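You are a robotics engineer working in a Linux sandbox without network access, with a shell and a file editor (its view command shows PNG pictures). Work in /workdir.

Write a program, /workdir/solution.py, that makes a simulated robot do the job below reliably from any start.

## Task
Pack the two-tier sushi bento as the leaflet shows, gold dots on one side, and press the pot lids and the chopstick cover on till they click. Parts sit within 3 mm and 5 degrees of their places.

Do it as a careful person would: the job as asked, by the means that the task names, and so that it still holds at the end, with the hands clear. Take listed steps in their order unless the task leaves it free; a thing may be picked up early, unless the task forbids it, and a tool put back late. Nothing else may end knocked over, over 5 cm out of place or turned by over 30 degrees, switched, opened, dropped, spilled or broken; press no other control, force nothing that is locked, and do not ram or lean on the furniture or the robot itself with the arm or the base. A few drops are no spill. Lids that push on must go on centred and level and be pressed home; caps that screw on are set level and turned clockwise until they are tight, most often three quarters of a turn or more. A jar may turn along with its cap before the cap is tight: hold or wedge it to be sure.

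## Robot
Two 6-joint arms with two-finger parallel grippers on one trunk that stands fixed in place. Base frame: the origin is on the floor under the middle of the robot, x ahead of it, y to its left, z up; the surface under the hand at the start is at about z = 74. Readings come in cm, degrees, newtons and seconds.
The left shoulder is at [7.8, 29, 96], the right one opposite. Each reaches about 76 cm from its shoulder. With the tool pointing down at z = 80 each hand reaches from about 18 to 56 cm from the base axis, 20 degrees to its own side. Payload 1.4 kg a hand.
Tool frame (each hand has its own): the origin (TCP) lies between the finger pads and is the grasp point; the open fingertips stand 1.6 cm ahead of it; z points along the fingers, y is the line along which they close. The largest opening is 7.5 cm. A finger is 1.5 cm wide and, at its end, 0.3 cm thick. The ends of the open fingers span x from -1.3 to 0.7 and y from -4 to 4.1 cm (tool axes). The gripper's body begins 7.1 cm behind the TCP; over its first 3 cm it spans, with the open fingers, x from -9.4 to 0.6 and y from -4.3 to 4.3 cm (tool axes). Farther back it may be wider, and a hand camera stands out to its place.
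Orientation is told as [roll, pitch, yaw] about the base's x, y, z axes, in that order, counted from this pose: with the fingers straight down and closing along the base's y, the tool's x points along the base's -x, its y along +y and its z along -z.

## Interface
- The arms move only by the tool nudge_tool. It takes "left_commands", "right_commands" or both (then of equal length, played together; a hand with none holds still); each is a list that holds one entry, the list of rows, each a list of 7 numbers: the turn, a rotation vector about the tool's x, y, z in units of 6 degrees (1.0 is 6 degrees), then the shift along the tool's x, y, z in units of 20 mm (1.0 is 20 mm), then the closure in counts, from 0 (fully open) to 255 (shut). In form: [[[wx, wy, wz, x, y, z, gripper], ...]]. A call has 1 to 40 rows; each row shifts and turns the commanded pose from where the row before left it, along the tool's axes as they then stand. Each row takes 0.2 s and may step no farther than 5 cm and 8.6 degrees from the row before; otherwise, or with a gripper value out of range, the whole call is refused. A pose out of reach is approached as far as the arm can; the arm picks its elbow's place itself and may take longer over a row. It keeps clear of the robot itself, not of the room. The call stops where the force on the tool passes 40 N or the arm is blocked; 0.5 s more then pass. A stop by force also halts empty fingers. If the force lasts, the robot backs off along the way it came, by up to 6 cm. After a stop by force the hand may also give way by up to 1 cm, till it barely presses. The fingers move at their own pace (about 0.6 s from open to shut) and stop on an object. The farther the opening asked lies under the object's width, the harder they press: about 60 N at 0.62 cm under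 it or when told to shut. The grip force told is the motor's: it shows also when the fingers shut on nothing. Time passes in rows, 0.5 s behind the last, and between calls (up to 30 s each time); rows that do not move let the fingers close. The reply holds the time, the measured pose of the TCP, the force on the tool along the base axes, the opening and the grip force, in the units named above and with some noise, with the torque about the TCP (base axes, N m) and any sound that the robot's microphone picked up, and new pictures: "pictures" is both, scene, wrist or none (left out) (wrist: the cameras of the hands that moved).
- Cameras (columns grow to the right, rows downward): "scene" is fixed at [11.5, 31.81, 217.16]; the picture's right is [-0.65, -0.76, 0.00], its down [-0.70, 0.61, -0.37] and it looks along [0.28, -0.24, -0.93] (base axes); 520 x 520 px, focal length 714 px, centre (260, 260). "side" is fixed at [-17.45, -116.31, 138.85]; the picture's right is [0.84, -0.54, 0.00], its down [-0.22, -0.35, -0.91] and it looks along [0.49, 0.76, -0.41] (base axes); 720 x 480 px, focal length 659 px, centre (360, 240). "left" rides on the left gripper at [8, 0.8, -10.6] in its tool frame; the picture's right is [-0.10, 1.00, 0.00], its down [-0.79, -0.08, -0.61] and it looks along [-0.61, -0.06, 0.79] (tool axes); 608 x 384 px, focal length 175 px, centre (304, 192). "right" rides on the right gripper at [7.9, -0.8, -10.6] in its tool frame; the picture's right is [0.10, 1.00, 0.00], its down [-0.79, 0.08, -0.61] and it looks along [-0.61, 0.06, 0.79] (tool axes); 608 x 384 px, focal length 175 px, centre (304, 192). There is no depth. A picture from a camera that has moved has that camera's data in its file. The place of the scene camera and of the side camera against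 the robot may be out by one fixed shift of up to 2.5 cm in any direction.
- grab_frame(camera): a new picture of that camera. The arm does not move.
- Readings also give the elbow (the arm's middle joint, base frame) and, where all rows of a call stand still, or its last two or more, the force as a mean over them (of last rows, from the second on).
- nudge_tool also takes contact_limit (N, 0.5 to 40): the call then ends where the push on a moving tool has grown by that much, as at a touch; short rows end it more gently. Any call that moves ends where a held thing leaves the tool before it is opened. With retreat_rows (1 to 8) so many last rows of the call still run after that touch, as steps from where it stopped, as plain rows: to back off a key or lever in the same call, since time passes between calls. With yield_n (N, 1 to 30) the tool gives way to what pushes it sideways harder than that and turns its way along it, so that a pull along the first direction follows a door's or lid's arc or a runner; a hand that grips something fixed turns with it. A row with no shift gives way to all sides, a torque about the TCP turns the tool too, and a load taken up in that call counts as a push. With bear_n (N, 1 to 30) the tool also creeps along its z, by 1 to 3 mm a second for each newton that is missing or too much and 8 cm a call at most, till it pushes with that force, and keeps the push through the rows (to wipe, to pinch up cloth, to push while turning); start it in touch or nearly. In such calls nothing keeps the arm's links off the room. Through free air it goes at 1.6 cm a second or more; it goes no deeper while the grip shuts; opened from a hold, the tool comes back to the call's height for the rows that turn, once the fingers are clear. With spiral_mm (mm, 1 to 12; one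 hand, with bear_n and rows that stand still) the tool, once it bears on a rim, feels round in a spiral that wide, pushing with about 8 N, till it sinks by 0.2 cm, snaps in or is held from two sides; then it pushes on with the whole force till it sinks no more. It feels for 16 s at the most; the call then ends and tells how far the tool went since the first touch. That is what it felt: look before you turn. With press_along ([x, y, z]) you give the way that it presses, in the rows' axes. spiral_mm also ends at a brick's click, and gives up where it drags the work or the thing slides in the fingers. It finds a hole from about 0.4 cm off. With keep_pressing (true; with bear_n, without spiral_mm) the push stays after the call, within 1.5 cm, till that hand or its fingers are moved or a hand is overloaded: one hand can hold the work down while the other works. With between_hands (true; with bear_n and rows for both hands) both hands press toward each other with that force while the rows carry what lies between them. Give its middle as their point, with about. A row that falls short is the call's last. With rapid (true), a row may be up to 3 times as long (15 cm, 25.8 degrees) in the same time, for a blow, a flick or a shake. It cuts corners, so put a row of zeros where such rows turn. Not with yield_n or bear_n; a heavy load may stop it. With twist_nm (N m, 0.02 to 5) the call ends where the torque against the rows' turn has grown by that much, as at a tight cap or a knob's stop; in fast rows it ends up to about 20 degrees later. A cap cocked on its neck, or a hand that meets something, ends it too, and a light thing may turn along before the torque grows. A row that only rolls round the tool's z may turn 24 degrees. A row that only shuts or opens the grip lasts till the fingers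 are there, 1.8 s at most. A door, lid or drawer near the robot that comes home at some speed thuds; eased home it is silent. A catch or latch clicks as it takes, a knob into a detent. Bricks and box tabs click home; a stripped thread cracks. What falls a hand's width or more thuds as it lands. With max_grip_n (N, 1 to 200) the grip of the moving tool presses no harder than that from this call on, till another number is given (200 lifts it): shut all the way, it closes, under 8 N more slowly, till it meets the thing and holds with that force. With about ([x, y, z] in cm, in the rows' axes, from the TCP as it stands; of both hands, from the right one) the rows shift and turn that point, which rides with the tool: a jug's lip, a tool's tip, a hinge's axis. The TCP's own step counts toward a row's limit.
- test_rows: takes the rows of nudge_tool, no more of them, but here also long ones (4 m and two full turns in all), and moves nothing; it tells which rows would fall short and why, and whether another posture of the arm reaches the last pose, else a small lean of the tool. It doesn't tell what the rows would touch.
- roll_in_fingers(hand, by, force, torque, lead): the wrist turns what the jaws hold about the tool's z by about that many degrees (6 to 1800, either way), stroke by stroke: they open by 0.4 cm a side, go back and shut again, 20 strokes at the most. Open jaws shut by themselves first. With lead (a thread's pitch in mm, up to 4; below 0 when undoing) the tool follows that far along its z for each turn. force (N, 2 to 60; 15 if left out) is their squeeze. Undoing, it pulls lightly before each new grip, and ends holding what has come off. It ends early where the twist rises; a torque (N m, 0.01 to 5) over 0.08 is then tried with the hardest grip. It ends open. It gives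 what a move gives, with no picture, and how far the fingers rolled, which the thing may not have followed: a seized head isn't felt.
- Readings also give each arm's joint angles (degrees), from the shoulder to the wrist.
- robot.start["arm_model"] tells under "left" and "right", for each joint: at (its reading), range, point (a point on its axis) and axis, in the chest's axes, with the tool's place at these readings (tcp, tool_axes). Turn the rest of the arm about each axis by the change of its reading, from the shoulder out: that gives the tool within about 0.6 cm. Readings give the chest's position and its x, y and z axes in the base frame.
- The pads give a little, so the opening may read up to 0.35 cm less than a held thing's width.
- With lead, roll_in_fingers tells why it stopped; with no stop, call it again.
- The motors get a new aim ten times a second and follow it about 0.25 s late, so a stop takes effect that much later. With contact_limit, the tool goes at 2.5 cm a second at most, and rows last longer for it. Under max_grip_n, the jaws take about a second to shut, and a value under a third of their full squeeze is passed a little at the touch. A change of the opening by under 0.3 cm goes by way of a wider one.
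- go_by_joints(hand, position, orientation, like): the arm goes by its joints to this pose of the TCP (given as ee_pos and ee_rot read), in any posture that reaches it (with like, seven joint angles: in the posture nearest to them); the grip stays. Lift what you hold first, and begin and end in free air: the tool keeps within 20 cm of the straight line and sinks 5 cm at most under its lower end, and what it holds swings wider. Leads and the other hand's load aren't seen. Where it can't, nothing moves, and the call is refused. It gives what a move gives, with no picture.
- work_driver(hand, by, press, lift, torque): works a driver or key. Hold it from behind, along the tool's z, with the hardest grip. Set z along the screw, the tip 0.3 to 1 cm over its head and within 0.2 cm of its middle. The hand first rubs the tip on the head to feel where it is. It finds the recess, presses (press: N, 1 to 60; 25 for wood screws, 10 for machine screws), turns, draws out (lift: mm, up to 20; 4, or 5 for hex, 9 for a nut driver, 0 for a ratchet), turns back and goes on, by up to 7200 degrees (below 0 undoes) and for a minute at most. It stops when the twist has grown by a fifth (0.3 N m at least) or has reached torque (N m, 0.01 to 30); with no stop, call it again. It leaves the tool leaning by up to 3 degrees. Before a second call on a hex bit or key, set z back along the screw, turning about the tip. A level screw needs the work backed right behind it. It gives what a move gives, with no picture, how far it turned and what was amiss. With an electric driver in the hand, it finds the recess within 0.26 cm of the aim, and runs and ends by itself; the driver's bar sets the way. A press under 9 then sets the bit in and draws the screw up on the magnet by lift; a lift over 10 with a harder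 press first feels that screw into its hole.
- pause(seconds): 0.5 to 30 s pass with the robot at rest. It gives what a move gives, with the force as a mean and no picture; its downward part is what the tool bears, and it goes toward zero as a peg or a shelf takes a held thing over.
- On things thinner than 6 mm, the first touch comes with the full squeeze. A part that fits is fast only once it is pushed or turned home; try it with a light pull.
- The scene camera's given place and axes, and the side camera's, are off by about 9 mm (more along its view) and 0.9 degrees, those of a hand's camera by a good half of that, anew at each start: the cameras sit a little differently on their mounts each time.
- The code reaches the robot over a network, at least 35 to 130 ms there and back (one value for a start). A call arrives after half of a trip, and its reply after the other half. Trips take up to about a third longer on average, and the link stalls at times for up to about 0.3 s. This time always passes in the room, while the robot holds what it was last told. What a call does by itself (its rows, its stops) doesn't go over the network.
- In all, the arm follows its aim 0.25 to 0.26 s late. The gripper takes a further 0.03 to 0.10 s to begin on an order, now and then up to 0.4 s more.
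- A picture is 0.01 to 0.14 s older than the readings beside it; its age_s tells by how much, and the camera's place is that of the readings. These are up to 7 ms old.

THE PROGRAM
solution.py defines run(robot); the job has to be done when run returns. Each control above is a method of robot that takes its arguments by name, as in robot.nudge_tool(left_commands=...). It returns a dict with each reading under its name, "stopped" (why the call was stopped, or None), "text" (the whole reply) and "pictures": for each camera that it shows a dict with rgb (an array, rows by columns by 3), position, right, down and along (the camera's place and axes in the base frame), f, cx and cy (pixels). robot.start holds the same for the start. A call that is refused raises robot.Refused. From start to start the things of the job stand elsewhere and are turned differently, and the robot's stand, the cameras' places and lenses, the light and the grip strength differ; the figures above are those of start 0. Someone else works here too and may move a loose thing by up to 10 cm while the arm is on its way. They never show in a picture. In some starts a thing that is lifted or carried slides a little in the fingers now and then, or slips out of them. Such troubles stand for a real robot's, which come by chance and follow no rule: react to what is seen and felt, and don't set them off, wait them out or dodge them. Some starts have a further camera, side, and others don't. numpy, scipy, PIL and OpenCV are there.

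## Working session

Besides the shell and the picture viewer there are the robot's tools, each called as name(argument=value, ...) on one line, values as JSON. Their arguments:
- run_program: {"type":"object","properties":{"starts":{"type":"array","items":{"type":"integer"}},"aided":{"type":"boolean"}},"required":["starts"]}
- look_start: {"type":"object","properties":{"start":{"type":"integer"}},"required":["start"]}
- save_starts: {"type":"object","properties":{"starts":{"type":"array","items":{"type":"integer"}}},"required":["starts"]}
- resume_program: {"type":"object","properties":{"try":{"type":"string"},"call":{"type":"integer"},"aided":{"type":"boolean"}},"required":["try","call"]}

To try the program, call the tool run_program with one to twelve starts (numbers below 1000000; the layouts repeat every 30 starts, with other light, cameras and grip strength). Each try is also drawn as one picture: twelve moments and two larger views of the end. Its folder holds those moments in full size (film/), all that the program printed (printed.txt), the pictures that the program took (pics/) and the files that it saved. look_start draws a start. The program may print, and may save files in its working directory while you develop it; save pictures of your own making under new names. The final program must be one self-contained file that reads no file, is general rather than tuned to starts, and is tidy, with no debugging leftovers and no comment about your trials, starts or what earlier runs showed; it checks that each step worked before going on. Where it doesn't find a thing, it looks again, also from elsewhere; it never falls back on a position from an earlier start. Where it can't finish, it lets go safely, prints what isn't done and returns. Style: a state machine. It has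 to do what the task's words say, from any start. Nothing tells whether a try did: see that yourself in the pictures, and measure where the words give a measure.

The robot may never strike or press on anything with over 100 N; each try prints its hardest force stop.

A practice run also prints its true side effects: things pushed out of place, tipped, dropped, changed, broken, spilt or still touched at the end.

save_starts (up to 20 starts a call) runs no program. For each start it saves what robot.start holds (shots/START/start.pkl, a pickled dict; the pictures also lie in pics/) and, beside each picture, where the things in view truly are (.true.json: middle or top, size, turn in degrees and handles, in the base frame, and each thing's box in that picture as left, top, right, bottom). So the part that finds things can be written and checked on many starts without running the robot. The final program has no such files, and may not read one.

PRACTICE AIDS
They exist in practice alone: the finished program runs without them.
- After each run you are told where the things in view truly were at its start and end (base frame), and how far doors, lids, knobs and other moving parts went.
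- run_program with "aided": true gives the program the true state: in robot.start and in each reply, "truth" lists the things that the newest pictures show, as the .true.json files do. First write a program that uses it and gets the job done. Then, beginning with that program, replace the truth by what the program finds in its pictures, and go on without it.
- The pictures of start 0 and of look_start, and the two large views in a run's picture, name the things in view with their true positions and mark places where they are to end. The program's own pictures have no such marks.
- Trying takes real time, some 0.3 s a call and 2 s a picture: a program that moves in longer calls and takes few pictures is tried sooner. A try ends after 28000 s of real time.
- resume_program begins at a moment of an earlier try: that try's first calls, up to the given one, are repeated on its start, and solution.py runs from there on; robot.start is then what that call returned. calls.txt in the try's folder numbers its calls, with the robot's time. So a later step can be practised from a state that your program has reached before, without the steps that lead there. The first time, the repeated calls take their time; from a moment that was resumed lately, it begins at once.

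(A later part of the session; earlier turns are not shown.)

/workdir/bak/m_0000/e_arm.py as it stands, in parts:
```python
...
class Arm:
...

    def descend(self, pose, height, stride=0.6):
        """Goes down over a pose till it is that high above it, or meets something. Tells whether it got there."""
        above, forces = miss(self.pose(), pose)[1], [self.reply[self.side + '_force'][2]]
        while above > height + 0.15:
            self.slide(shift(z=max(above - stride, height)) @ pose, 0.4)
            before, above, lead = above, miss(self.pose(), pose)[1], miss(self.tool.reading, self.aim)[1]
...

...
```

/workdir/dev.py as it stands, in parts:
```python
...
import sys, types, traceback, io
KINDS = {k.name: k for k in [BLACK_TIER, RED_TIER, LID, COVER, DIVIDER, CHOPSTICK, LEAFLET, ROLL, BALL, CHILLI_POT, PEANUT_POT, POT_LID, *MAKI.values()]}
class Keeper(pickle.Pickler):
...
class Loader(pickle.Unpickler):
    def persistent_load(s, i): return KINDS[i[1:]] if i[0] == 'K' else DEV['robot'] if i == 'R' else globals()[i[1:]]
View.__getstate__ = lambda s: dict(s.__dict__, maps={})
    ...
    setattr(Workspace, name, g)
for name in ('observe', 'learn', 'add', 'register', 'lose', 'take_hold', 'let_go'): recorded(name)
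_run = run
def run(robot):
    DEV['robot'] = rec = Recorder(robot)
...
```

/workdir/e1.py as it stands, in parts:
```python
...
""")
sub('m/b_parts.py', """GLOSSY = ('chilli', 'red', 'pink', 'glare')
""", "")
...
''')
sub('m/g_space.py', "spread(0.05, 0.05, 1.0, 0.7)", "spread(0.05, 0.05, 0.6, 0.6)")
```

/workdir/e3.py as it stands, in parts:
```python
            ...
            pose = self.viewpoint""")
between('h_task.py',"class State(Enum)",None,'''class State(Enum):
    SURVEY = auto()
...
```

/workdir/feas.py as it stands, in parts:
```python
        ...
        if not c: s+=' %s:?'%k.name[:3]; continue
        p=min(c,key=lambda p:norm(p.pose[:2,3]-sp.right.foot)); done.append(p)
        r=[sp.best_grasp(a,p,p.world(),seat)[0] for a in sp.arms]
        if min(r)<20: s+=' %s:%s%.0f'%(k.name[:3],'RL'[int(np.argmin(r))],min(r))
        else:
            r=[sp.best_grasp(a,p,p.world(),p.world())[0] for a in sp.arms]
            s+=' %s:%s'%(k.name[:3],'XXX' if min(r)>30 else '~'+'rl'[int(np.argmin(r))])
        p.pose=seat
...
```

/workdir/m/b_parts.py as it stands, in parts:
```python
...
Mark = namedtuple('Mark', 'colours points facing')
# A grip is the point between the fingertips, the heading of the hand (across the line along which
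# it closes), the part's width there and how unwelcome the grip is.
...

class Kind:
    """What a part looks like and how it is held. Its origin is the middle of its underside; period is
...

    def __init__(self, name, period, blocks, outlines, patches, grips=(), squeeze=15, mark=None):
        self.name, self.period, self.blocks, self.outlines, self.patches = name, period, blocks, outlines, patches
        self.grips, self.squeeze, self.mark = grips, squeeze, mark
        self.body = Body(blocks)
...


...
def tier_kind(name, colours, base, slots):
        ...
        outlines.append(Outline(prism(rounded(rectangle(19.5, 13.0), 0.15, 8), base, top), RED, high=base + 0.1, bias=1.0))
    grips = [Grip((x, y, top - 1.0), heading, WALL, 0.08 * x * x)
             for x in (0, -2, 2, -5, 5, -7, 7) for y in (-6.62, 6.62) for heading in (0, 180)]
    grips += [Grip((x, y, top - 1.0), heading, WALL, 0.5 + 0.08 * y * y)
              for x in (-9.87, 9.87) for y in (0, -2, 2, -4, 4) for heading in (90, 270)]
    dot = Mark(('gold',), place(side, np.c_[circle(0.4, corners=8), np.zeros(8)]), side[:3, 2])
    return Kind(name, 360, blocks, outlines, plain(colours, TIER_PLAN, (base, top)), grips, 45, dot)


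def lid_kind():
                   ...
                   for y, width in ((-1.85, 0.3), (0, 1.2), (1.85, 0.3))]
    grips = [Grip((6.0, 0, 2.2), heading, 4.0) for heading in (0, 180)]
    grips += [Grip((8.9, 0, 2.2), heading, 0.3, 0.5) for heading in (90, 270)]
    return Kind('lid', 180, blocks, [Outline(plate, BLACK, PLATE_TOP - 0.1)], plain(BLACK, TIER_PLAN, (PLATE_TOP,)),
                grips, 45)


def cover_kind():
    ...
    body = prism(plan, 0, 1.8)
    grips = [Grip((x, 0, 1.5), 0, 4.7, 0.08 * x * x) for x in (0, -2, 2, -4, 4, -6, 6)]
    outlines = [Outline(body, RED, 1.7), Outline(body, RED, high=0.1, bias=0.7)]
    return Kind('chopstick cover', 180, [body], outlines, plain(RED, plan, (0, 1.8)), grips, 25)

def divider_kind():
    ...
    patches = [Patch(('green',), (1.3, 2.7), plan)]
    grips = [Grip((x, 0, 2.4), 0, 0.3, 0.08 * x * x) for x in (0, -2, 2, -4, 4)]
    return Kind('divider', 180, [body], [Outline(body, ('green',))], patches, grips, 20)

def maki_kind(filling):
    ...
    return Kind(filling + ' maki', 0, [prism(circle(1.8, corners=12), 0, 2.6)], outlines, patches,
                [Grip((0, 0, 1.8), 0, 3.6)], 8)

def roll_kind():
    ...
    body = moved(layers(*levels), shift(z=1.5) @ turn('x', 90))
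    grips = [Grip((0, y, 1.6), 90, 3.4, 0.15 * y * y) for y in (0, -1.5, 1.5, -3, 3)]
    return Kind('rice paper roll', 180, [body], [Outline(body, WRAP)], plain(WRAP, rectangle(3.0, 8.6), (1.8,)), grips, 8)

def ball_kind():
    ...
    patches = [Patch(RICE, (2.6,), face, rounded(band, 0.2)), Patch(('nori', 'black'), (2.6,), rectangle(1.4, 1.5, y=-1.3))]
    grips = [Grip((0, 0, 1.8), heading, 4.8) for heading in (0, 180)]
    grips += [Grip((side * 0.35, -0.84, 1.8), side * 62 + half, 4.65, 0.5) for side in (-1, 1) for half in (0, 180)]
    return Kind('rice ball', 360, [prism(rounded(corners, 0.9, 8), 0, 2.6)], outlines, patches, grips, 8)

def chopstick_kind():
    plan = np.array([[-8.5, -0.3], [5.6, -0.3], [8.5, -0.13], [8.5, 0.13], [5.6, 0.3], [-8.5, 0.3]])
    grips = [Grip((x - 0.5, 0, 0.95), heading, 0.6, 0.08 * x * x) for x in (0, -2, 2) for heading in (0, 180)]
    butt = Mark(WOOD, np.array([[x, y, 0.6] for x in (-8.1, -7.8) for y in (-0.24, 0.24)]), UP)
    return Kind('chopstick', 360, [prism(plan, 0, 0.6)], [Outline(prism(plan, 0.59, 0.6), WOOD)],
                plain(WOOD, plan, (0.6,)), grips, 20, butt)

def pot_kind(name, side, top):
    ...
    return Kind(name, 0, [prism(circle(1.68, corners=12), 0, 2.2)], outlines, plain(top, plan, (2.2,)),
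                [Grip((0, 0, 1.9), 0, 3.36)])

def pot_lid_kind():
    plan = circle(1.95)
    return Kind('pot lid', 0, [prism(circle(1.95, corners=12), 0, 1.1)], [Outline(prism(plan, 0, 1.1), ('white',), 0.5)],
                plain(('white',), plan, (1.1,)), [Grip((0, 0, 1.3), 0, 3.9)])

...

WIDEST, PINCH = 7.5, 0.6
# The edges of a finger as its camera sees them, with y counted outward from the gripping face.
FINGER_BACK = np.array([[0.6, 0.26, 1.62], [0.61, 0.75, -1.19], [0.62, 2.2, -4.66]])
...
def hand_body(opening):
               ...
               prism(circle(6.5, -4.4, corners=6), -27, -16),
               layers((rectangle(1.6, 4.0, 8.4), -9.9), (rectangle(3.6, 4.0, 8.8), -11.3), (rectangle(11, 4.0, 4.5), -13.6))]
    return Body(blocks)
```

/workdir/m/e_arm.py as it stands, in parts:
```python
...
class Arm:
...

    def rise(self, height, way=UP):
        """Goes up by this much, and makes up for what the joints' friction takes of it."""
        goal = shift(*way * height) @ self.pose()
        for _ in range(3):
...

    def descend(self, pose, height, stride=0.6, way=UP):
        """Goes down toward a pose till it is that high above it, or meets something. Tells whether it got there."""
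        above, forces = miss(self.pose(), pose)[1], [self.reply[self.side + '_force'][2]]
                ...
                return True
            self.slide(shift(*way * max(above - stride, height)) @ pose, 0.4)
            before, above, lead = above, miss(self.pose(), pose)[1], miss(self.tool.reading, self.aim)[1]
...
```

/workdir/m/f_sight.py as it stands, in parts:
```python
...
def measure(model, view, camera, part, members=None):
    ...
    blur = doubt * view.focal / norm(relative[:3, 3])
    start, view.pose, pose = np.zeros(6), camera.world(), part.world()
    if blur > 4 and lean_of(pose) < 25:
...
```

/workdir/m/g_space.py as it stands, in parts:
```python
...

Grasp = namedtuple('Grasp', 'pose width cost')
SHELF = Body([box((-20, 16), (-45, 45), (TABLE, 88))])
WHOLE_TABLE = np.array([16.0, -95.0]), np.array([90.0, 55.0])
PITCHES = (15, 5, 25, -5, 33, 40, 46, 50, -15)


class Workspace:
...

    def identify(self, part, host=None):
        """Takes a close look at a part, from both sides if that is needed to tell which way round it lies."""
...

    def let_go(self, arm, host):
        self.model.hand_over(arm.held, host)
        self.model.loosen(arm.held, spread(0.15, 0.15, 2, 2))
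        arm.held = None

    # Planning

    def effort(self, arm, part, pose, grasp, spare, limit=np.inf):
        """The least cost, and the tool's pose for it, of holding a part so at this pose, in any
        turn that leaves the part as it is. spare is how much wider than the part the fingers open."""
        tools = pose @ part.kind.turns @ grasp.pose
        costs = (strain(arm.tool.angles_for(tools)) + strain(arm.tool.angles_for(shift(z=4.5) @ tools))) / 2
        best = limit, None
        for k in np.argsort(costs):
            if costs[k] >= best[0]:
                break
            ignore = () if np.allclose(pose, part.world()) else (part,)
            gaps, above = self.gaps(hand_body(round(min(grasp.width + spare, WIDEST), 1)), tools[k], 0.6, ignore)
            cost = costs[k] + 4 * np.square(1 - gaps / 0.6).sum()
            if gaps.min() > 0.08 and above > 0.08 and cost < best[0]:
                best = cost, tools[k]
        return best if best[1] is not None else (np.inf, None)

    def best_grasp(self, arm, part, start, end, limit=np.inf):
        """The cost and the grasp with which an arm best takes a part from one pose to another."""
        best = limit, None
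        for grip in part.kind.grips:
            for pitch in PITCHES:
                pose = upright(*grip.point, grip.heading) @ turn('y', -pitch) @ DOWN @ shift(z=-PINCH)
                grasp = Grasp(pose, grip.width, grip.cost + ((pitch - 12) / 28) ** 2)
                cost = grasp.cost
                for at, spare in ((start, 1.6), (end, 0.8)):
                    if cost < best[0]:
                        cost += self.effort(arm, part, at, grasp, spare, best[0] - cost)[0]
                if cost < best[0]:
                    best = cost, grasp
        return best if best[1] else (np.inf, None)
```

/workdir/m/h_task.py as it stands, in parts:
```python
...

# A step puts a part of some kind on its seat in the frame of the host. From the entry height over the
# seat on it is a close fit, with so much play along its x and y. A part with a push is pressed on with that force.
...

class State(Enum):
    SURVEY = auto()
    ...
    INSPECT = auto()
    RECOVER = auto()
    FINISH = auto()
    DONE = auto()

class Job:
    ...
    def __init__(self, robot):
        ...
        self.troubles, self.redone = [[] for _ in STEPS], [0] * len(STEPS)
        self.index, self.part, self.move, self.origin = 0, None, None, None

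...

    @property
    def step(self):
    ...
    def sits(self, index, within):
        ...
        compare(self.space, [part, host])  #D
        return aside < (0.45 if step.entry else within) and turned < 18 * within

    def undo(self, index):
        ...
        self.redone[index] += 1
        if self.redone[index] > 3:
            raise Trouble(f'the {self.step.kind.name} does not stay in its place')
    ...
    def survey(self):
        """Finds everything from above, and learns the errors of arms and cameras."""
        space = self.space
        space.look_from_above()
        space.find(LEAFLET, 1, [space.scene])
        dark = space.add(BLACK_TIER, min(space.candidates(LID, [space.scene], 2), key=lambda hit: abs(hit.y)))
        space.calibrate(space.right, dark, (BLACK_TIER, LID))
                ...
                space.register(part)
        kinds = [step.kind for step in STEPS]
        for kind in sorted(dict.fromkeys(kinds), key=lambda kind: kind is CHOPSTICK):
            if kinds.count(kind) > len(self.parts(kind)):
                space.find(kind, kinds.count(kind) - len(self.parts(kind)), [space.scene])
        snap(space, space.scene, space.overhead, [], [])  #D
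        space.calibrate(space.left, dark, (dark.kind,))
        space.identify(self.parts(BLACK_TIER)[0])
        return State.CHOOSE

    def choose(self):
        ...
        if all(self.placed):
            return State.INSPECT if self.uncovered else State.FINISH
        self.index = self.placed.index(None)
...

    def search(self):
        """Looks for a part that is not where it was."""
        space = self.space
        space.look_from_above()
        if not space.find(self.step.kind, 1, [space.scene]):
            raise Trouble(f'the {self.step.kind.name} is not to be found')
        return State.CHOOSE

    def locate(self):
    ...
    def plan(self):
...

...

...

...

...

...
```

View /workdir/v/a.png

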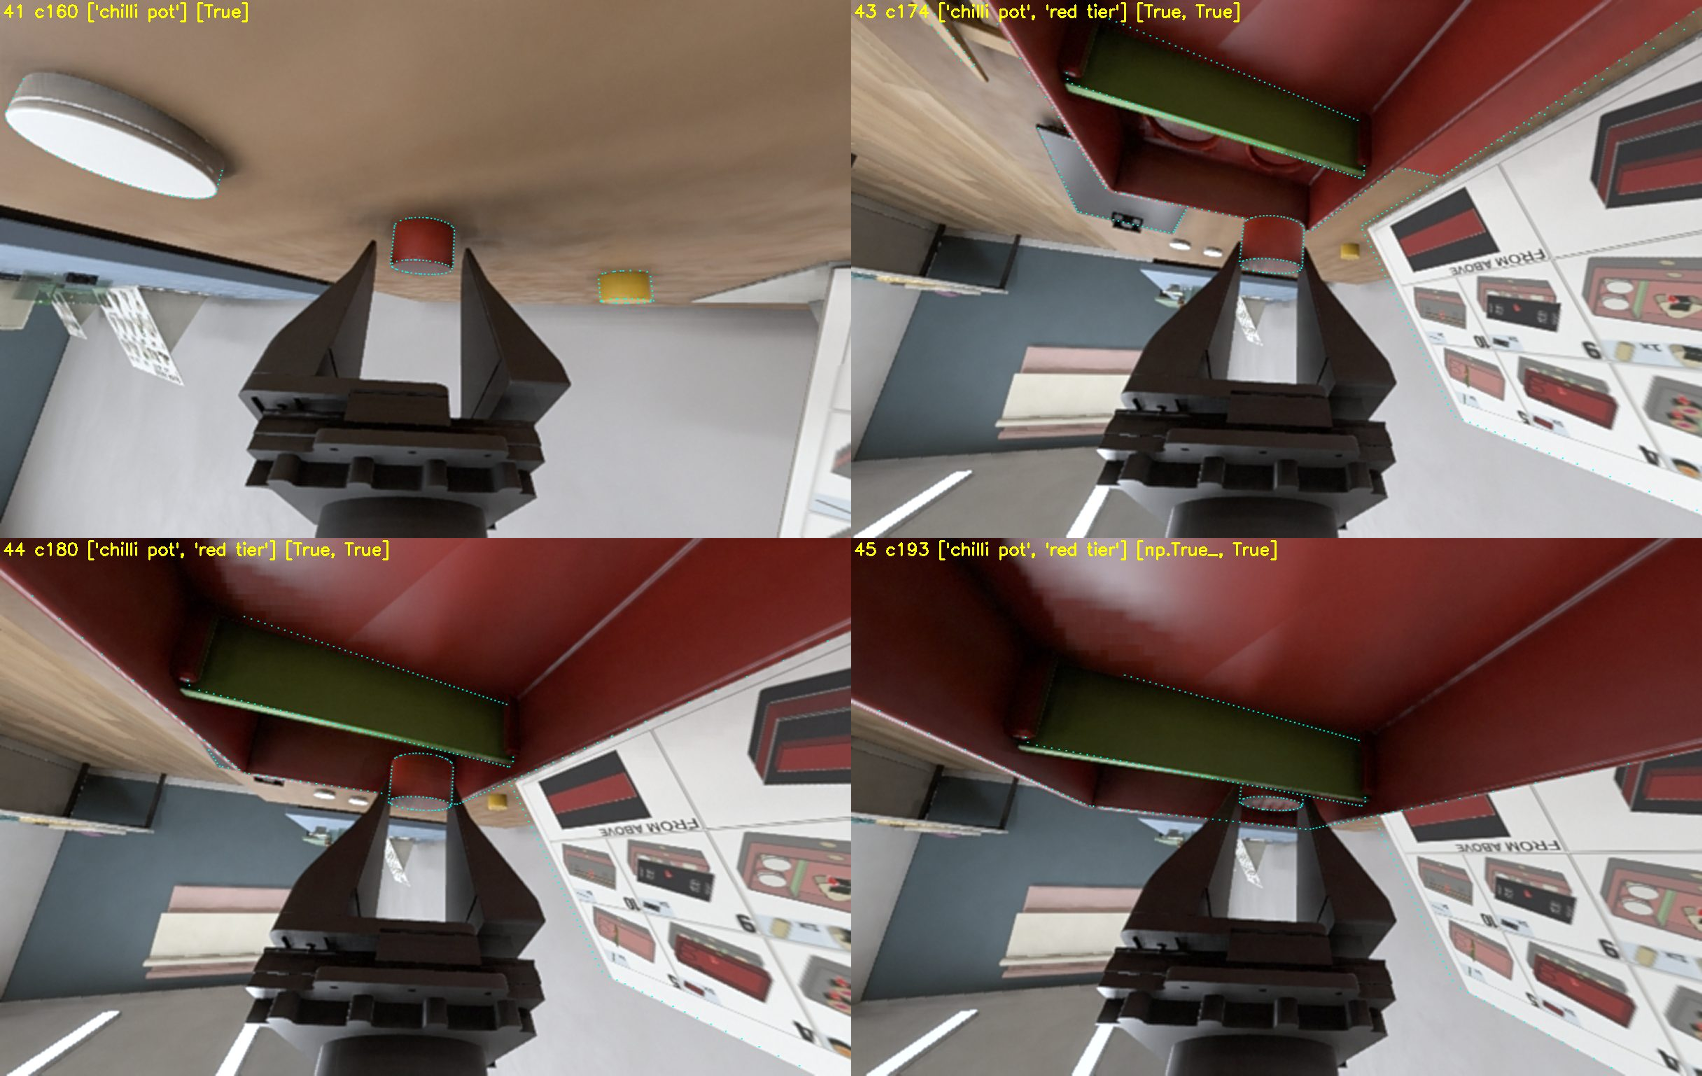

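```bash
cd /workdir && python3 - <<'E'
from ed import *
sub('e_arm.py','def rise(self, height, way=UP):','def rise(self, height):','goal = shift(*way * height) @ self.pose()','goal = shift(z=height) @ self.pose()',
 'stride=0.6, way=UP):','stride=0.6):','shift(*way * max(above - stride, height))','shift(z=max(above - stride, height))','Goes down toward a pose','Goes down over a pose')
between('f_sight.py','    start, view.pose, pose =','    log(','''    starts, view.pose, pose = [np.zeros(6)], camera.world(), part.world()
    if blur > 4 and lean_of(pose) < 25:
        turned = min(3 * math.sqrt(prior[5, 5]) / DEG, part.kind.period / 2)
        yaws = yaw_of(pose) + np.linspace(-turned, turned, 1 + 2 * int(turned * part.kind.radius / 40))
        rivals = [other for other in model.parts if other.kind is part.kind and other is not part]
        reach = min([3 * doubt] + [norm(other.world()[:2, 3] - pose[:2, 3]) / 2 for other in rivals])
        hit = search([view], part.kind, pose[2, 3], pose[:2, 3] - reach, pose[:2, 3] + reach,
                     yaws if len(yaws) > 1 else [yaw_of(pose)])[0]
        if hit.score > 0.25:
            found = upright(hit.x, hit.y, pose[2, 3], hit.yaw) @ turn('z', -yaw_of(pose)) @ shift(*-pose[:3, 3]) @ pose
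            starts.append(step_of(inverse(pose) @ found))
    fits = [model.fit(view, camera, part, members or [part], start, (9, 6, 4, 3, 2) if blur > 2 else (5, 3, 2))
            for start in starts]
    fit = max(fits, key=lambda fit: fit.share * math.sqrt(fit.seen))
    surprise = fit.step @ np.linalg.solve(prior, fit.step)
''')

# grasps belong to the kinds
between('b_parts.py','# A grip is the point','class Kind','''# A grasp is the tool's pose in the part's frame, the part's width there and how unwelcome the grasp is.
# A rough one only serves to bring the part nearer.
Grasp = namedtuple('Grasp', 'pose width cost rough', defaults=(False,))

WIDEST, FINGERTIP = 7.5, 1.6
PITCHES = (15, 5, 25, -5, 33, 40, 46, 50, -15)


def pinches(width, headings, points, cost=0.0):
    """The grasps at each pitch with the fingertips 1 cm past one of the points, the first of which is
    the best. The hand's heading is across the line along which it closes."""
    return [Grasp(upright(*point, heading) @ turn('y', -pitch) @ DOWN @ shift(z=1 - FINGERTIP), width,
                  cost + 0.08 * norm(np.subtract(point, points[0])) ** 2 + ((pitch - 12) / 28) ** 2)
            for point in points for heading in headings for pitch in PITCHES]


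def stretch(width, tips, pitch, cost, spin=0, swivel=0):
    """A rough grasp with the hand held low and its fingertips at this point, for the end of the arm's reach."""
    pose = shift(*tips) @ turn('y', -pitch) @ turn('z', spin) @ turn('y', swivel) @ DOWN @ shift(z=-FINGERTIP)
    return Grasp(pose, width, cost, True)


def round_grasps(width, height):
    far = [(0.4, 1.15, 54.5, 3), (0, 1.7, 56.5, 4), (-0.4, 1.85, 57.3, 6), (-0.8, 1.9, 57.5, 9)]
    return pinches(width, [0], [(0, 0, height)]) + [stretch(width, (x, 0, z), pitch, cost) for x, z, pitch, cost in far]


''')
sub('b_parts.py','patches, grips=(), squeeze=15','patches, grasps=(), squeeze=15','self.grips, self.squeeze, self.mark = grips, squeeze, mark','self.grasps, self.squeeze, self.mark = sorted(grasps, key=lambda grasp: grasp.cost), squeeze, mark',
'''    grips = [Grip((x, y, top - 1.0), heading, WALL, 0.08 * x * x)
             for x in (0, -2, 2, -5, 5, -7, 7) for y in (-6.62, 6.62) for heading in (0, 180)]
    grips += [Grip((x, y, top - 1.0), heading, WALL, 0.5 + 0.08 * y * y)
              for x in (-9.87, 9.87) for y in (0, -2, 2, -4, 4) for heading in (90, 270)]
''','''    grasps = []
    for sign in (-1, 1):
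        grasps += pinches(WALL, (0, 180), [(x, sign * 6.62, top - 1) for x in (0, -2, 2, -5, 5, -7, 7)])
        grasps += pinches(WALL, (90, 270), [(sign * 9.87, y, top - 1) for y in (0, -2, 2, -4, 4)], 0.5)
''','(base, top)), grips, 45, dot)','(base, top)), grasps, 45, dot)',
'''    grips = [Grip((6.0, 0, 2.2), heading, 4.0) for heading in (0, 180)]
    grips += [Grip((8.9, 0, 2.2), heading, 0.3, 0.5) for heading in (90, 270)]
''','''    grasps = pinches(4.0, (0, 180), [(6.0, 0, 2.2)]) + pinches(0.3, (90, 270), [(8.9, 0, 2.2)], 0.5)
''','                grips, 45)','                grasps, 45)',
'    grips = [Grip((x, 0, 1.5), 0, 4.7, 0.08 * x * x) for x in (0, -2, 2, -4, 4, -6, 6)]','    grasps = pinches(4.7, [0], [(x, 0, 1.5) for x in (0, -2, 2, -4, 4, -6, 6)])','(0, 1.8)), grips, 25)','(0, 1.8)), grasps, 25)',
'    grips = [Grip((x, 0, 2.4), 0, 0.3, 0.08 * x * x) for x in (0, -2, 2, -4, 4)]','    grasps = pinches(0.3, [0], [(x, 0, 2.4) for x in (0, -2, 2, -4, 4)])','patches, grips, 20)','patches, grasps, 45)',
'[Grip((0, 0, 1.8), 0, 3.6)], 8)','round_grasps(3.6, 1.8), 8)',
'''    grips = [Grip((0, y, 1.6), 90, 3.4, 0.15 * y * y) for y in (0, -1.5, 1.5, -3, 3)]
''','''    grasps = pinches(3.4, [90], [(0, y, 1.6) for y in (0, -1.5, 1.5, -3, 3)])
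    for pitch, past, cost in ((20, 0.7, 2), (33, 0.4, 3), (44, 0.12, 5), (53, -0.1, 8)):
        grasps += [stretch(3.3, (past * math.sin(pitch * DEG), y, 1.5 - past * math.cos(pitch * DEG)), pitch,
                           cost + abs(y) / 2 + abs(swivel) / 30, spin, swivel)
                   for y in (0, -2, 2) for spin in (-90, 90) for swivel in (0, -15, 15)]
''','(1.8,)), grips, 8)','(1.8,)), grasps, 8)',
'''    grips = [Grip((0, 0, 1.8), heading, 4.8) for heading in (0, 180)]
    grips += [Grip((side * 0.35, -0.84, 1.8), side * 62 + half, 4.65, 0.5) for side in (-1, 1) for half in (0, 180)]
''','''    grasps = pinches(4.8, (0, 180), [(0, 0, 1.8)])
    for side in (-1, 1):
        grasps += pinches(4.65, (side * 62, side * 62 + 180), [(side * 0.35, -0.84, 1.8)], 0.5)
''','outlines, patches, grips, 8)','outlines, patches, grasps, 8)',
'''    grips = [Grip((x - 0.5, 0, 0.95), heading, 0.6, 0.08 * x * x) for x in (0, -2, 2) for heading in (0, 180)]
''','''    grasps = [grasp for z, cost in ((0.95, 0), (1.3, 1.5))
              for grasp in pinches(0.6, (0, 180), [(x - 0.5, 0, z) for x in (0, -2, 2)], cost)]
''','(0.6,)), grips, 20, butt)','(0.6,)), grasps, 20, butt)',
'[Grip((0, 0, 1.9), 0, 3.36)])','round_grasps(3.36, 1.9))',
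'''    return Kind('pot lid', 0, [prism(circle(1.95, corners=12), 0, 1.1)], [Outline(prism(plan, 0, 1.1), ('white',), 0.5)],
                plain(('white',), plan, (1.1,)), [Grip((0, 0, 1.3), 0, 3.9)])''',
'''    return Kind('pot lid', 0, [prism(circle(1.95, corners=12), 0, 1.1)], [Outline(prism(plan, 0, 1.1), ('white',), 0.5)],
                plain(('white',), plan, (1.1,)), pinches(3.9, [0], [(0, 0, 1.3)]), 25)''',
'WIDEST, PINCH = 7.5, 0.6\n','',
'layers((rectangle(1.6, 4.0, 8.4), -9.9), (rectangle(3.6, 4.0, 8.8), -11.3), (rectangle(11, 4.0, 4.5), -13.6))','layers((rectangle(1.6, 4.0, 8.3), -9.9), (rectangle(3.4, 4.0, 8.7), -11.3), (rectangle(11, 4.0, 4.5), -13.6))')

sub('g_space.py',"Grasp = namedtuple('Grasp', 'pose width cost')\n",'','PITCHES = (15, 5, 25, -5, 33, 40, 46, 50, -15)\n','SWEEP = [(42, -62), (60, -50), (36, -35), (42, -5), (62, 5), (38, 18)]\n')
between('g_space.py','    def effort(',None,'''    def effort(self, arm, part, pose, grasp, spare, limit=np.inf):
        """The least cost, and the tool's pose for it, of holding a part so at this pose, in any
        turn that leaves the part as it is. spare is how much wider than the part the fingers open."""
        tools = pose @ part.kind.turns @ grasp.pose
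        costs = (strain(arm.tool.angles_for(tools)) + strain(arm.tool.angles_for(shift(z=3.0) @ tools))) / 2
        ignore = () if np.allclose(pose, part.world()) and not grasp.rough else (part,)
        best = limit, None
        for k in np.argsort(costs):
            if costs[k] >= best[0]:
                break
            tool = shift(z=spare / 2 * abs(tools[k, 2, 1])) @ tools[k]
            gaps, above = self.gaps(hand_body(round(min(grasp.width + spare, WIDEST), 1)), tool, 0.6, ignore)
            cost = costs[k] + 4 * np.square(1 - gaps / 0.6).sum()
            if gaps.min() > 0.08 and above > (-0.2 if grasp.rough else 0.08) and cost < best[0]:
                best = cost, tools[k]
        return best if best[1] is not None else (np.inf, None)

    def best_grasp(self, arm, part, start, end, final, limit=np.inf):
        """The cost and the grasp with which an arm best takes a part from one pose to another. For the
        final move the hand should be steep, as its camera then sees best where the part goes."""
        best = limit, None
        for grasp in part.kind.grasps:
            cost = grasp.cost
            if final:
                cost += np.inf if grasp.rough else (max(lean_of(grasp.pose @ DOWN) - 15, 0) / 10) ** 2
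            for at, spare in ((start, 1.6), (end, 0.8)):
                if cost < best[0]:
                    cost += self.effort(arm, part, at, grasp, spare, best[0] - cost)[0]
            if cost < best[0]:
                best = cost, grasp
        return best if best[1] else (np.inf, None)
''')
sub('g_space.py','''    def identify(self, part, host=None):''','''    def refresh(self, kinds):
        """Brings the model up to date from above; kinds lists the parts that should lie about."""
        self.look_from_above()
        for part in [part for part in self.model.parts if part.parent is None and part.kind.outlines]:
            x, y, z = part.world()[:3, 3]
            if part.kind.large:
                self.register(part)
            elif part.kind is not CHOPSTICK and search([self.scene], part.kind, z, (x - 1, y - 1), (x + 1, y + 1))[0].score < 0.1:
                self.lose(part)
        self.complete(kinds)

    def complete(self, kinds):
        """Adds the parts of these kinds that the model lacks and that show from above."""
        for kind in sorted(dict.fromkeys(kinds), key=lambda kind: kind is CHOPSTICK):
            lacking = kinds.count(kind) - sum(part.kind is kind for part in self.model.parts)
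            if lacking > 0:
                self.find(kind, lacking, [self.scene])

    def sweep(self):
        """Gives views of the whole table: one from above, then some through the hands' cameras."""
        self.look_from_above()
        yield self.scene
        for point in np.c_[SWEEP, np.full(len(SWEEP), TABLE)]:
            arm = self.nearest_arm(point)
            pose = self.viewpoint(arm, point, 26)
            if pose is not None:
                self.travel(arm, pose)
                self.look(arm)
                yield self.recent[-1]

    def seek(self, kind):
        """Searches the table for one more part of a kind, and makes sure of it by a close look."""
        wrong = []
        for view in self.sweep():
            for hit in self.candidates(kind, [view], 3):
                if hit.score > 0.15 and all(math.dist(hit[1:3], spot) > 2 for spot in wrong):
                    part = self.add(kind, hit)
                    if self.identify(part):
                        return part
                    self.lose(part)
                    wrong.append(hit[1:3])
        return None

    def identify(self, part, host=None):''',
'''    # Planning
''','''    def drop(self, arm, floor):
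        """Takes a part that has left the fingers to lie somewhere under them, at about this height."""
        part, arm.held = arm.held, None
        pose = part.world()
        part.put(None, upright(*pose[:2, 3], floor, yaw_of(pose)), spread(1.5, 0.5, 8, 15))

    # Planning
''')

between('h_task.py','# A step puts','class State','''# A step puts a part of some kind on its seat in the frame of the host, through close fits that begin at
# some height over the seat and have so much play along its x and y. A part with a push is pressed on till it clicks.
Step = namedtuple('Step', 'kind host seat gates push', defaults=((), 0.0))
Gate = namedtuple('Gate', 'height play')
# A move takes a part to a seat; with no host, that is a free spot from where another move can take it on.
Move = namedtuple('Move', 'cost arm grasp host seat')

UPPER_FLOOR = FOOT + FLOOR
SLOT, RIM, RING = [Gate(3.8, (0.3, 0)), Gate(2.85, (0, 0.09))], [Gate(FOOT, (0.1, 0.1))], [Gate(0.5, (0.15, 0.15))]
STEPS = [
    *(Step(DIVIDER, BLACK_TIER, upright(x, 0, FLOOR, 90), SLOT) for x in (SLOT_X, -SLOT_X)),
    *(Step(MAKI[filling], BLACK_TIER, shift(x, y, FLOOR))
      for filling, x in (('carrot', -CELL_X), ('avocado', 0), ('cabbage', CELL_X)) for y in (ROW_Y, -ROW_Y)),
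    Step(RED_TIER, BLACK_TIER, shift(z=TIER_HEIGHT - FOOT), RIM),
    Step(DIVIDER, RED_TIER, upright(SLOT_X, 0, UPPER_FLOOR, 90), SLOT),
    Step(CHILLI_POT, RED_TIER, shift(CELL_X, ROW_Y, UPPER_FLOOR), RING),
    Step(PEANUT_POT, RED_TIER, shift(CELL_X, -ROW_Y, UPPER_FLOOR), RING),
    *(Step(POT_LID, pot, shift(z=1.6), [Gate(0.6, (0.12, 0.12))], 25) for pot in (CHILLI_POT, PEANUT_POT)),
    Step(ROLL, RED_TIER, shift(-6.3, 0, UPPER_FLOOR)),
    Step(BALL, RED_TIER, shift(-0.6, 0, UPPER_FLOOR)),
    Step(LID, RED_TIER, shift(z=TIER_HEIGHT), RIM),
    *(Step(CHOPSTICK, LID, shift(0, y, CRADLE_BED), [Gate(1.2, (0, 0.2))]) for y in (CRADLE_Y, -CRADLE_Y)),
    Step(COVER, LID, shift(z=PLATE_TOP), [Gate(1.6, (0.15, 0.15))], 34),
]
KINDS = [step.kind for step in STEPS]
NUDGES = np.array([(1, 0), (-1, 0), (0, 1), (0, -1), (1, 1), (-1, -1), (1, -1), (-1, 1), (2, 0), (-2, 0), (0, 2), (0, -2)])
PATIENCE = 8


''')
sub('h_task.py','''    RECOVER = auto()
''','''    RECOVER = auto()
    PUT_BACK = auto()
''')
between('h_task.py','        self.index, self.part, self.move, self.origin','    @property','''        self.index, self.part, self.move, self.origin, self.clicks = 0, None, None, None, 0

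    def run(self, state):
        while state is not State.DONE:
            state = checkpoint(self, state)  #D
            try:
                state = getattr(self, state.name.lower())()
            except (Trouble, self.robot.Refused, np.linalg.LinAlgError) as trouble:
                log('TROUBLE', trouble)  #D
                state = self.after(state, trouble)
        if not all(self.placed):
            print('Not done:', ', '.join(step.kind.name for step, part in zip(STEPS, self.placed) if not part))
            print('Because', self.troubles[self.index][-1])

    def after(self, state, trouble):
        """The state that follows some trouble."""
        self.troubles[self.index].append(str(trouble))
        if not self.given_up():
            return State.SURVEY if state is State.SURVEY else State.RECOVER
        if state is State.FINISH:
            return State.DONE
        return State.PUT_BACK if state is not State.PUT_BACK and self.move and self.move.arm.held else State.FINISH

    def given_up(self):
        return len(self.troubles[self.index]) > PATIENCE or self.redone[self.index] > 4

''')
sub('h_task.py','''        return aside < (0.45 if step.entry else within) and turned < 18 * within''','''        return aside < (0.45 if step.gates else within) and turned < 18 * within''',
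'''        if self.redone[index] > 3:''','''        if self.given_up():''',
'''        space = self.space
        space.look_from_above()
        space.find(LEAFLET''','''        space = self.space
        space.look_from_above()
        self.model.parts.clear()
        space.find(LEAFLET''',
'''        kinds = [step.kind for step in STEPS]
        for kind in sorted(dict.fromkeys(kinds), key=lambda kind: kind is CHOPSTICK):
            if kinds.count(kind) > len(self.parts(kind)):
                space.find(kind, kinds.count(kind) - len(self.parts(kind)), [space.scene])
''','''        space.complete(KINDS)
''','''        space.identify(self.parts(BLACK_TIER)[0])
''','''        if not any(map(space.identify, self.parts(BLACK_TIER))):
            raise Trouble('the black tier is not to be found')
''','''            return State.INSPECT if self.uncovered else State.FINISH''','''            return State.FINISH''')
between('h_task.py','    def search(self):','    def locate(','''    def search(self):
        """Looks all over the table for a part that is not where it was."""
        self.part = self.space.seek(self.step.kind)
        if not self.part:
            raise Trouble(f'the {self.step.kind.name} is not to be found')
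        return State.PLAN

''')
between('h_task.py','        moves = []\n        for arm in space.arms','        if self.move.grasp is None','''        moves, detour = [], 20 if part.kind is DIVIDER else 8 if part.kind.large else 2.5
        for arm in space.arms:
            cost, grasp = space.best_grasp(arm, part, part.world(), seat, True)
            moves.append(Move(cost, arm, grasp, self.parts(self.step.host)[0], self.step.seat))
        self.move = min(moves, key=lambda move: move.cost)
        if self.move.cost > detour + 1.5:
            for spot in space.free_spots(part, seat):
                onward = detour + min(space.best_grasp(arm, part, spot, seat, True, self.move.cost)[0] for arm in space.arms)
                for arm in space.arms:
                    cost, grasp = space.best_grasp(arm, part, part.world(), spot, False, self.move.cost - onward)
                    if cost + onward < self.move.cost:
                        self.move = Move(cost + onward, arm, grasp, None, spot)
''')
between('h_task.py','    def approach(self):','    def carry(','''    def approach(self):
        """Brings the open fingers about the part; where one of them is lower, it comes down well clear of the part."""
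        space, part, (_, arm, grasp, _, _) = self.space, self.part, self.move
        planned = space.effort(arm, part, part.world(), grasp, 1.6)[1]
        if planned is None:
            raise Trouble(f'the {part} is out of reach')
        closing = planned[:3, 1]
        clear = shift(*-1.3 * closing[:2] * closing[2])
        arm.opening = min(grasp.width + 1.6, WIDEST)
        space.travel(arm, space.hover(arm, clear @ planned))
        for height in (min(part.kind.height, 2.5) + 0.3, 0):
            if not space.look(arm, part)[0] or miss(self.grip(), planned)[0] > 2:
                raise Trouble(f'the {part} is not where it was')
            arm.settle(shift(z=miss(arm.pose(), self.grip())[1]) @ clear @ self.grip(), 0.15, 1.0)
            arm.descend(clear @ self.grip(), height)
            if miss(arm.pose(), self.grip())[1] > height + 0.5 + abs(closing[2]):
                raise Trouble(f'the fingers met something on their way to the {part}')
        return State.GRASP

    def grasp(self):
        """Shuts the fingers, lifts the part a little and makes sure that it has come along."""
        space, part, (_, arm, grasp, _, _) = self.space, self.part, self.move
        space.look(arm, part)
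        if not arm.settle(self.grip(), 0.08, 0.15):
            arm.slide(self.grip())
        arm.shut(part.kind.squeeze)
        log('width', arm.width, grasp.width, arm.reply[arm.side + '_gripper_force'], step_of(inverse(self.grip()) @ arm.pose()) * [1, 1, 1, 57, 57, 57])  #D
        if not self.holding():
            raise Trouble(f'the fingers missed the {part}')
        space.take_hold(arm, part, grasp)
        self.origin = arm.pose()
        arm.rise(2.0)
        seen = space.look(arm, part)[0]
        if (seen is False and grasp.width < 1) or not self.holding():
            raise Trouble(f'the {part} has not come along')
        log('in hand', step_of(part.pose @ grasp.pose) * [1, 1, 1, 57, 57, 57])  #D
        return State.CARRY

''')
between('h_task.py','    def align(self','def run(robot)','''    def align(self, offset, height, within):
        """Brings the held part to this height over its seat, by sight; tells whether it got there."""
        arm, part = self.move.arm, self.part
        for _ in range(5):
            self.watch()
            tool = self.goal(offset) @ inverse(part.pose)
            aside, above, turned = miss(part.world(), self.goal(offset))
            log('  align %.2f: %.2f %.2f %.1f' % (height, aside, above, turned))  #D
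            error, low = aside + turned * DEG * part.kind.radius / 3, above < height + 0.3
            if error < within and low:
                break
            if error > 0.3 and not low:
                arm.settle(shift(z=above) @ tool, 0.15, 0.5)
            if not arm.descend(tool, height if above < height + 4 else height + 2):
                return False
            if above < height + 4 and not arm.settle(shift(z=height) @ tool, within * 0.6, 0.15):
                return False
            if error < 2 * within and low:
                break
        return True

    def enter(self, gate, offset):
        """Lowers the held part through a close fit; where it meets an edge it is lifted and tried a little
        aside. Gives the offset at which it went in."""
        arm, part, last = self.move.arm, self.part, gate is self.step.gates[-1]
        nudges = [nudge * gate.play for nudge in NUDGES if (nudge * gate.play != 0).sum() == (nudge != 0).sum()]
        for nudge in [0, 0] + nudges[:8]:
            if self.align(offset + nudge, gate.height + (0.5 if part.kind.radius > 6 else 0.35), 0.1):
                tool = self.goal(offset + nudge) @ inverse(part.pose)
                arm.descend(tool, gate.height - (0.2 if last else 0.55), 0.3)
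                if last:
                    arm.descend(tool, -1.0)
            if last and self.step.push and arm.clicks == self.clicks:
                arm.push(place(part.pose, part.kind.height * UP[None])[0], 10, gate.height + 0.3)
            height = self.watch()[1]
            log('  seated?', offset + nudge, step_of(inverse(self.goal()) @ part.world()) * [1, 1, 1, 57, 57, 57], arm.clicks - self.clicks)  #D
            deep = gate.height - 0.25 if self.step.push or not last else min(gate.height / 2 + 0.03, 0.6)
            if height < deep or (self.step.push and arm.clicks > self.clicks):
                return offset + nudge
            arm.rise(max(gate.height - height, 0) + 1.0)
        raise Trouble(f'the {part} does not go in')

    def set_down(self):
        """Lowers the part onto its seat. One that has no close fit there is then slid to its exact place."""
        (_, arm, _, host, seat), part = self.move, self.part
        self.clicks, offset = arm.clicks, np.zeros(2)
        if host and self.step.gates:
            for gate in self.step.gates:
                offset = self.enter(gate, offset)
            return State.RELEASE
        if self.align(offset, 0.35, 0.1 if host else 0.4):
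            arm.descend(self.goal() @ inverse(part.pose), -1.0, 0.4)
        height = self.watch()[1]
        log('  seated?', step_of(inverse(self.goal()) @ part.world()) * [1, 1, 1, 57, 57, 57])  #D
        if height > (0.45 if host else 1.0):
            raise Trouble(f'the {part} meets something on its way down')
        if host:
            self.model.lay_flat(part, host, seat)
            for _ in range(3):
                aside, _, turned = miss(part.world(), self.goal())
                log('  shove %.2f %.1f' % (aside, turned))  #D
                if aside < 0.1 and turned < 2:
                    break
                arm.settle(shift(z=0.05) @ self.goal() @ inverse(part.pose), 0.06, 0.1)
                self.watch()
        return State.RELEASE

    def release(self):
        arm, host = self.move.arm, self.move.host
        self.space.let_go(arm, host)
        if host is None:
            return State.LOCATE
        return State.PRESS if self.step.push and arm.clicks == self.clicks else State.CHECK

    def press(self):
        """Presses the part home with the shut fingers."""
        space, part, arm = self.space, self.part, self.move.arm
        space.identify(part, self.move.host)
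        log('before press', step_of(inverse(self.goal()) @ part.world()) * [1, 1, 1, 57, 57, 57])  #D
        for x in (0, 7, -7) if part.kind.large else (0,):
            top = np.array([[x, 0, part.kind.height]])
            tool = space.poke(arm, place(part.world(), top)[0])
            arm.shut(20)
            space.travel(arm, space.hover(arm, tool, 2))
            space.look(arm, self.move.host, part)
            tool = space.poke(arm, place(part.world(), top)[0])
            arm.descend(tool, 0.5)
            arm.settle(shift(z=0.5) @ tool, 0.1, 0.2)
            arm.descend(tool, -1.0, 0.4)
            arm.push(FINGERTIP * UP, self.step.push, 1.5)
            log('pressed', miss(arm.pose(), tool), arm.clicks - self.clicks)  #D
            arm.rise(2.0)
            if arm.clicks > self.clicks:
                break
        return State.CHECK

    def check(self):
        """Accepts the step if its part has clicked, or sits well."""
        self.placed[self.index] = self.part
        if self.step.push:
            self.sits(self.index, 0.27)  #D
            if self.move.arm.clicks == self.clicks:
                self.undo(self.index)
        elif self.sits(self.index, 0.2 if self.redone[self.index] < 2 else 0.27):
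            self.uncovered.append(self.index)
        else:
            self.undo(self.index)
        return State.CHOOSE

    def inspect(self):
        """Makes sure that the parts have stayed in their places, before they are covered."""
        while self.uncovered:
            index = self.uncovered[-1]
            well = len(self.placed[index].family()) > 1 or self.sits(index, 0.27)
            self.uncovered.pop()
            if not well:
                self.undo(index)
                break
        return State.CHOOSE

    def recover(self):
        """Gets the hands clear, and finds out what has moved."""
        space, arm = self.space, self.move and self.move.arm
        if arm and arm.held and not self.holding():
            seat = self.seat(self.step)
            inside = self.parts(BLACK_TIER)[0].kind.hull.distance(
                place(inverse(self.parts(BLACK_TIER)[0].world()), arm.held.world()[None, :3, 3]) * [1, 1, 0], 1) < 0.5
            space.drop(arm, seat[2, 3] if inside else rest_height(self.part.kind))
            arm.open(self.move.grasp.width + 0.8)
            if space.identify(self.part):
                return State.PLAN
            space.lose(self.part)
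        elif arm and not arm.held and not arm.opening:
            arm.open(arm.width + 1.0)
        if arm and arm.held and len(self.troubles[self.index]) % 3 == 0 and self.part.kind is not DIVIDER:
            return State.PUT_BACK
        space.refresh(KINDS)
        if arm and arm.held:
            if self.move.host and not space.identify(self.move.host):
                raise Trouble(f'the {self.move.host} is not to be found')
            return State.CARRY
        return State.CHOOSE

    def put_back(self):
        """Lays the held part down where it was taken from."""
        space, arm = self.space, self.move.arm
        space.travel(arm, space.hover(arm, self.origin, 2))
        arm.settle(shift(z=miss(arm.pose(), self.origin)[1]) @ self.origin, 0.1, 0.5)
        arm.descend(self.origin, -0.5)
        space.let_go(arm, None)
        return State.FINISH if self.given_up() else State.LOCATE

    def finish(self):
        """Takes the hands clear; what one still holds is first lowered till it rests."""
        for arm in self.space.arms:
            if arm.held:
                arm.descend(arm.pose(), TABLE - arm.held.world()[2, 3] - 0.5)
                self.space.let_go(arm, None)
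            self.space.park(arm)
        return State.DONE


''')
sub('g_space.py','''    def let_go(self, arm, host):
        self.model.hand_over(arm.held, host)
        self.model.loosen(arm.held, spread(0.15, 0.15, 2, 2))
        arm.held = None
''','''    def let_go(self, arm, host):
        """Opens the fingers just enough, and takes them straight up."""
        self.model.hand_over(arm.held, host)
        self.model.loosen(arm.held, spread(0.15, 0.15, 2, 2))
        arm.held = None
        arm.open(arm.width + 0.8)
        arm.rise(2.0)
        self.lift(arm)
''','''    def effort(self''','''    def poke(self, arm, point):
        """The steepest pose in easy reach that has the fingertips at this point."""
        bearing = math.degrees(math.atan2(point[1] - arm.foot[1], point[0] - arm.foot[0]))
        pitches = np.array([8, 15, 22, 30, 38, 46])
        tools = upright(*point, bearing) @ turn('y', -pitches) @ DOWN @ shift(z=-FINGERTIP)
        return tools[np.argmin(strain(arm.tool.angles_for(shift(z=2) @ tools)) + (pitches / 20) ** 2)]

    def effort(self''')
sub('/workdir/dev.py','KINDS = {k.name','ALL_KINDS = {k.name','return KINDS[i[1:]]','return ALL_KINDS[i[1:]]',"'take_hold', 'let_go')","'take_hold', 'let_go', 'drop')")
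sub('/workdir/rp.py','return KINDS[v]','return ALL_KINDS[v]',"    sp=Workspace(Rb)","    Arm.open=Arm.rise=Workspace.lift=lambda *a:None\n    sp=Workspace(Rb)")
sub('/workdir/feas.py','p.world(),seat)[0]','p.world(),seat,True)[0]','p.world(),p.world())[0]','p.world(),p.world(),False)[0]',"'~'+'rl'[int(np.argmin(r))]","'~'+'rl'[int(np.argmin(r))]+'%.0f'%min(r)","p=min(c,key=lambda p:norm(p.pose[:2,3]-sp.right.foot))","p=min(c,key=lambda p:norm(p.pose[:2,3]-seat[:2,3]))")
E
cat lib.py | head; export OMP_NUM_THREADS=1; (python3 feas.py $(seq 0 14) > /tmp/f1 & python3 feas.py $(seq 15 29) > /tmp/f2; wait); cat /tmp/f1 /tmp/f2
```

```text
import glob,time,pickle,json
from util import load,truth,save,pics,grid,gam,rlog,S7
import numpy as np
np.set_printoptions(suppress=True,linewidth=220,precision=2)
def log(*a): pass
snap=log
exec(compile(''.join(open(f).read() for f in sorted(glob.glob('/workdir/m/*.py'))),'all','exec'))
TK={'black bento tier':BLACK_TIER,'red bento tier':RED_TIER,'bento divider':DIVIDER,'carrot maki':MAKI['carrot'],'avocado maki':MAKI['avocado'],'cabbage maki':MAKI['cabbage'],'rice paper roll':ROLL,'rice ball':BALL,'peanut sauce pot':PEANUT_POT,'chilli sauce pot':CHILLI_POT,'bento lid':LID}
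def campose(p):
    T=shift(*p['position']); T[:3,:3]=Rotation.from_matrix(np.array([p['right'],p['down'],p['along']]).T).as_matrix(); return T
0 -85  div:L3 div:L12 car:R2 car:L1 avo:~l3 avo:L4 cab:R11 cab:L11 red:R1 div:R11 chi:R10 pea:R0 ric:~l4 ric:~l1 lid:R2 2s
1 -87  div:R9 div:R5 car:XXX car:L11 avo:R2 avo:~l1 cab:~l3 cab:~l2 red:R1 div:R3 chi:R1 pea:R1 ric:R2 ric:R0 lid:R2 1s
2 -90  div:R1 div:R1 car:R1 car:R3 avo:~l4 avo:~l0 cab:~r4 cab:R11 red:R2 div:R0 chi:~r3 pea:R1 ric:R2 ric:R1 lid:R2 1s
3 -95  div:R2 div:R1 car:R5 car:R10 avo:R0 avo:R0 cab:R1 cab:~l0 red:R1 div:R0 chi:R0 pea:R0 ric:R1 ric:R5 lid:R2 2s
4 -92  div:R2 div:R2 car:R0 car:L2 avo:R0 avo:L6 cab:R10 cab:~l0 red:R1 div:R2 chi:R0 pea:R2 ric:~l4 ric:L9 lid:R2 1s
5 -91  div:R0 div:R0 car:R1 car:R1 avo:R2 avo:R6 cab:~l2 cab:~l0 red:R1 div:R0 chi:R5 pea:~r3 ric:R1 ric:R0 lid:R2 1s
6 -84  div:R2 div:R1 car:R0 car:L0 avo:L4 avo:L3 cab:~l3 cab:L10 red:R0 div:R1 chi:R0 pea:R1 ric:L4 ric:~l1 lid:R2 2s
7 -91  div:L5 div:R3 car:R0 car:L3 avo:L10 avo:R6 cab:R6 cab:R1 red:R1 div:R3 chi:R0 pea:R0 ric:~l6 ric:L9 lid:R2 1s
8 -88  div:L1 div:L4 car:R0 car:L0 avo:L2 avo:L2 cab:R2 cab:R1 red:R1 div:L5 chi:R2 pea:R0 ric:L5 ric:L8 lid:R2 1s
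9 -93  div:R0 div:R0 car:R1 car:R5 avo:R1 avo:R1 cab:~r3 cab:R1 red:R1 div:R0 chi:R2 pea:~r3 ric:~r11 ric:R1 lid:R2 1s
10 -90  div:R0 div:R0 car:R10 car:L6 avo:R1 avo:R11 cab:R1 cab:R1 red:R1 div:R0 chi:R2 pea:R1 ric:R2 ric:R0 lid:R2 1s
11 -89  div:L2 div:R3 car:L2 car:L0 avo:R0 avo:R1 cab:R2 cab:L6 red:R1 div:R3 chi:R0 pea:R0 ric:~l3 ric:R1 lid:R1 1s
12 -90  div:R2 div:R2 car:L1 car:L0 avo:R2 avo:L5 cab:R2 cab:R1 red:R1 div:R1 chi:R0 pea:R0 ric:R1 ric:XXX lid:R2 1s
13 -94  div:R0 div:R0 car:R3 car:R5 avo:R1 avo:R6 cab:R1 cab:XXX red:R1 div:R0 chi:~r12 pea:R1 ric:R1 ric:R1 lid:R2 2s
14 -86  div:R1 div:R0 car:R5 car:~l4 avo:R3 avo:~l0 cab:R1 cab:R1 red:R1 div:R0 chi:R0 pea:R0 ric:R1 ric:R1 lid:R2 1s
15 -86  div:R2 div:R1 car:~l4 car:L5 avo:R1 avo:L11 cab:R2 cab:~l12 red:R1 div:R0 chi:R1 pea:R6 ric:R1 ric:R1 lid:R2 1s
16 -88  div:R11 div:R6 car:R5 car:R1 avo:R1 avo:~l1 cab:R1 cab:~l5 red:R1 div:R3 chi:R10 pea:R1 ric:~l2 ric:R1 lid:R2 1s
17 -94  div:R0 div:R0 car:R1 car:~l6 avo:R10 avo:~l2 cab:R5 cab:R3 red:~r3 div:R0 chi:R1 pea:R0 ric:~r4 ric:R1 lid:R2 2s
18 -91  div:L10 div:R6 car:R10 car:R10 avo:R3 avo:~l4 cab:~l1 cab:~l0 red:R1 div:R3 chi:R1 pea:R0 ric:~l11 ric:~l1 lid:R3 1s
19 -90  div:R0 div:R0 car:R2 car:L3 avo:R1 avo:R6 cab:R6 cab:R12 red:R1 div:R1 chi:R2 pea:R1 ric:R1 ric:R1 lid:R2 1s
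20 -88  div:R0 div:R0 car:R5 car:L3 avo:R1 avo:L11 cab:~l2 cab:~l2 red:R1 div:R0 chi:R1 pea:R1 ric:R4 ric:R0 lid:R2 1s
21 -95  div:R0 div:R0 car:R1 car:~l4 avo:R3 avo:~l0 cab:R5 cab:~l1 red:R1 div:R0 chi:~r8 pea:R0 ric:R4 ric:R1 lid:R2 1s
22 -93  div:L1 div:R2 car:L2 car:L3 avo:L2 avo:L0 cab:R0 cab:L3 red:R0 div:R2 chi:R0 pea:R0 ric:L1 ric:L2 lid:R2 1s
23 -80  div:L1 div:L5 car:L0 car:L6 avo:L3 avo:L1 cab:L5 cab:L5 red:R1 div:R5 chi:R0 pea:R0 ric:L1 ric:R1 lid:R2 1s
24 -90  div:R0 div:R0 car:~r2 car:R1 avo:R1 avo:R3 cab:R11 cab:R1 red:R7 div:R0 chi:R4 pea:R0 ric:~l4 ric:R6 lid:R2 1s
25 -102  div:L2 div:R4 car:R2 car:R0 avo:L8 avo:L4 cab:~l0 cab:L11 red:R1 div:R3 chi:R2 pea:R0 ric:R3 ric:R0 lid:R2 1s
26 -87  div:R0 div:R0 car:R1 car:~r3 avo:R1 avo:R1 cab:R1 cab:R11 red:R6 div:R0 chi:R0 pea:R1 ric:R2 ric:R2 lid:R2 1s
27 -84  div:L1 div:R2 car:L1 car:L2 avo:L2 avo:L1 cab:R1 cab:R1 red:R1 div:XXX chi:R0 pea:R2 ric:L2 ric:R1 lid:R2 1s
28 -91  div:L2 div:L7 car:R2 car:L1 avo:L7 avo:L10 cab:R11 cab:L10 red:R1 div:L7 chi:R0 pea:R0 ric:~l3 ric:R0 lid:R2 1s
29 -90  div:R2 div:R1 car:R1 car:R3 avo:~l2 avo:~l0 cab:R1 cab:~l1 red:R1 div:R1 chi:R2 pea:R0 ric:~r2 ric:R3 lid:R2 2s
```

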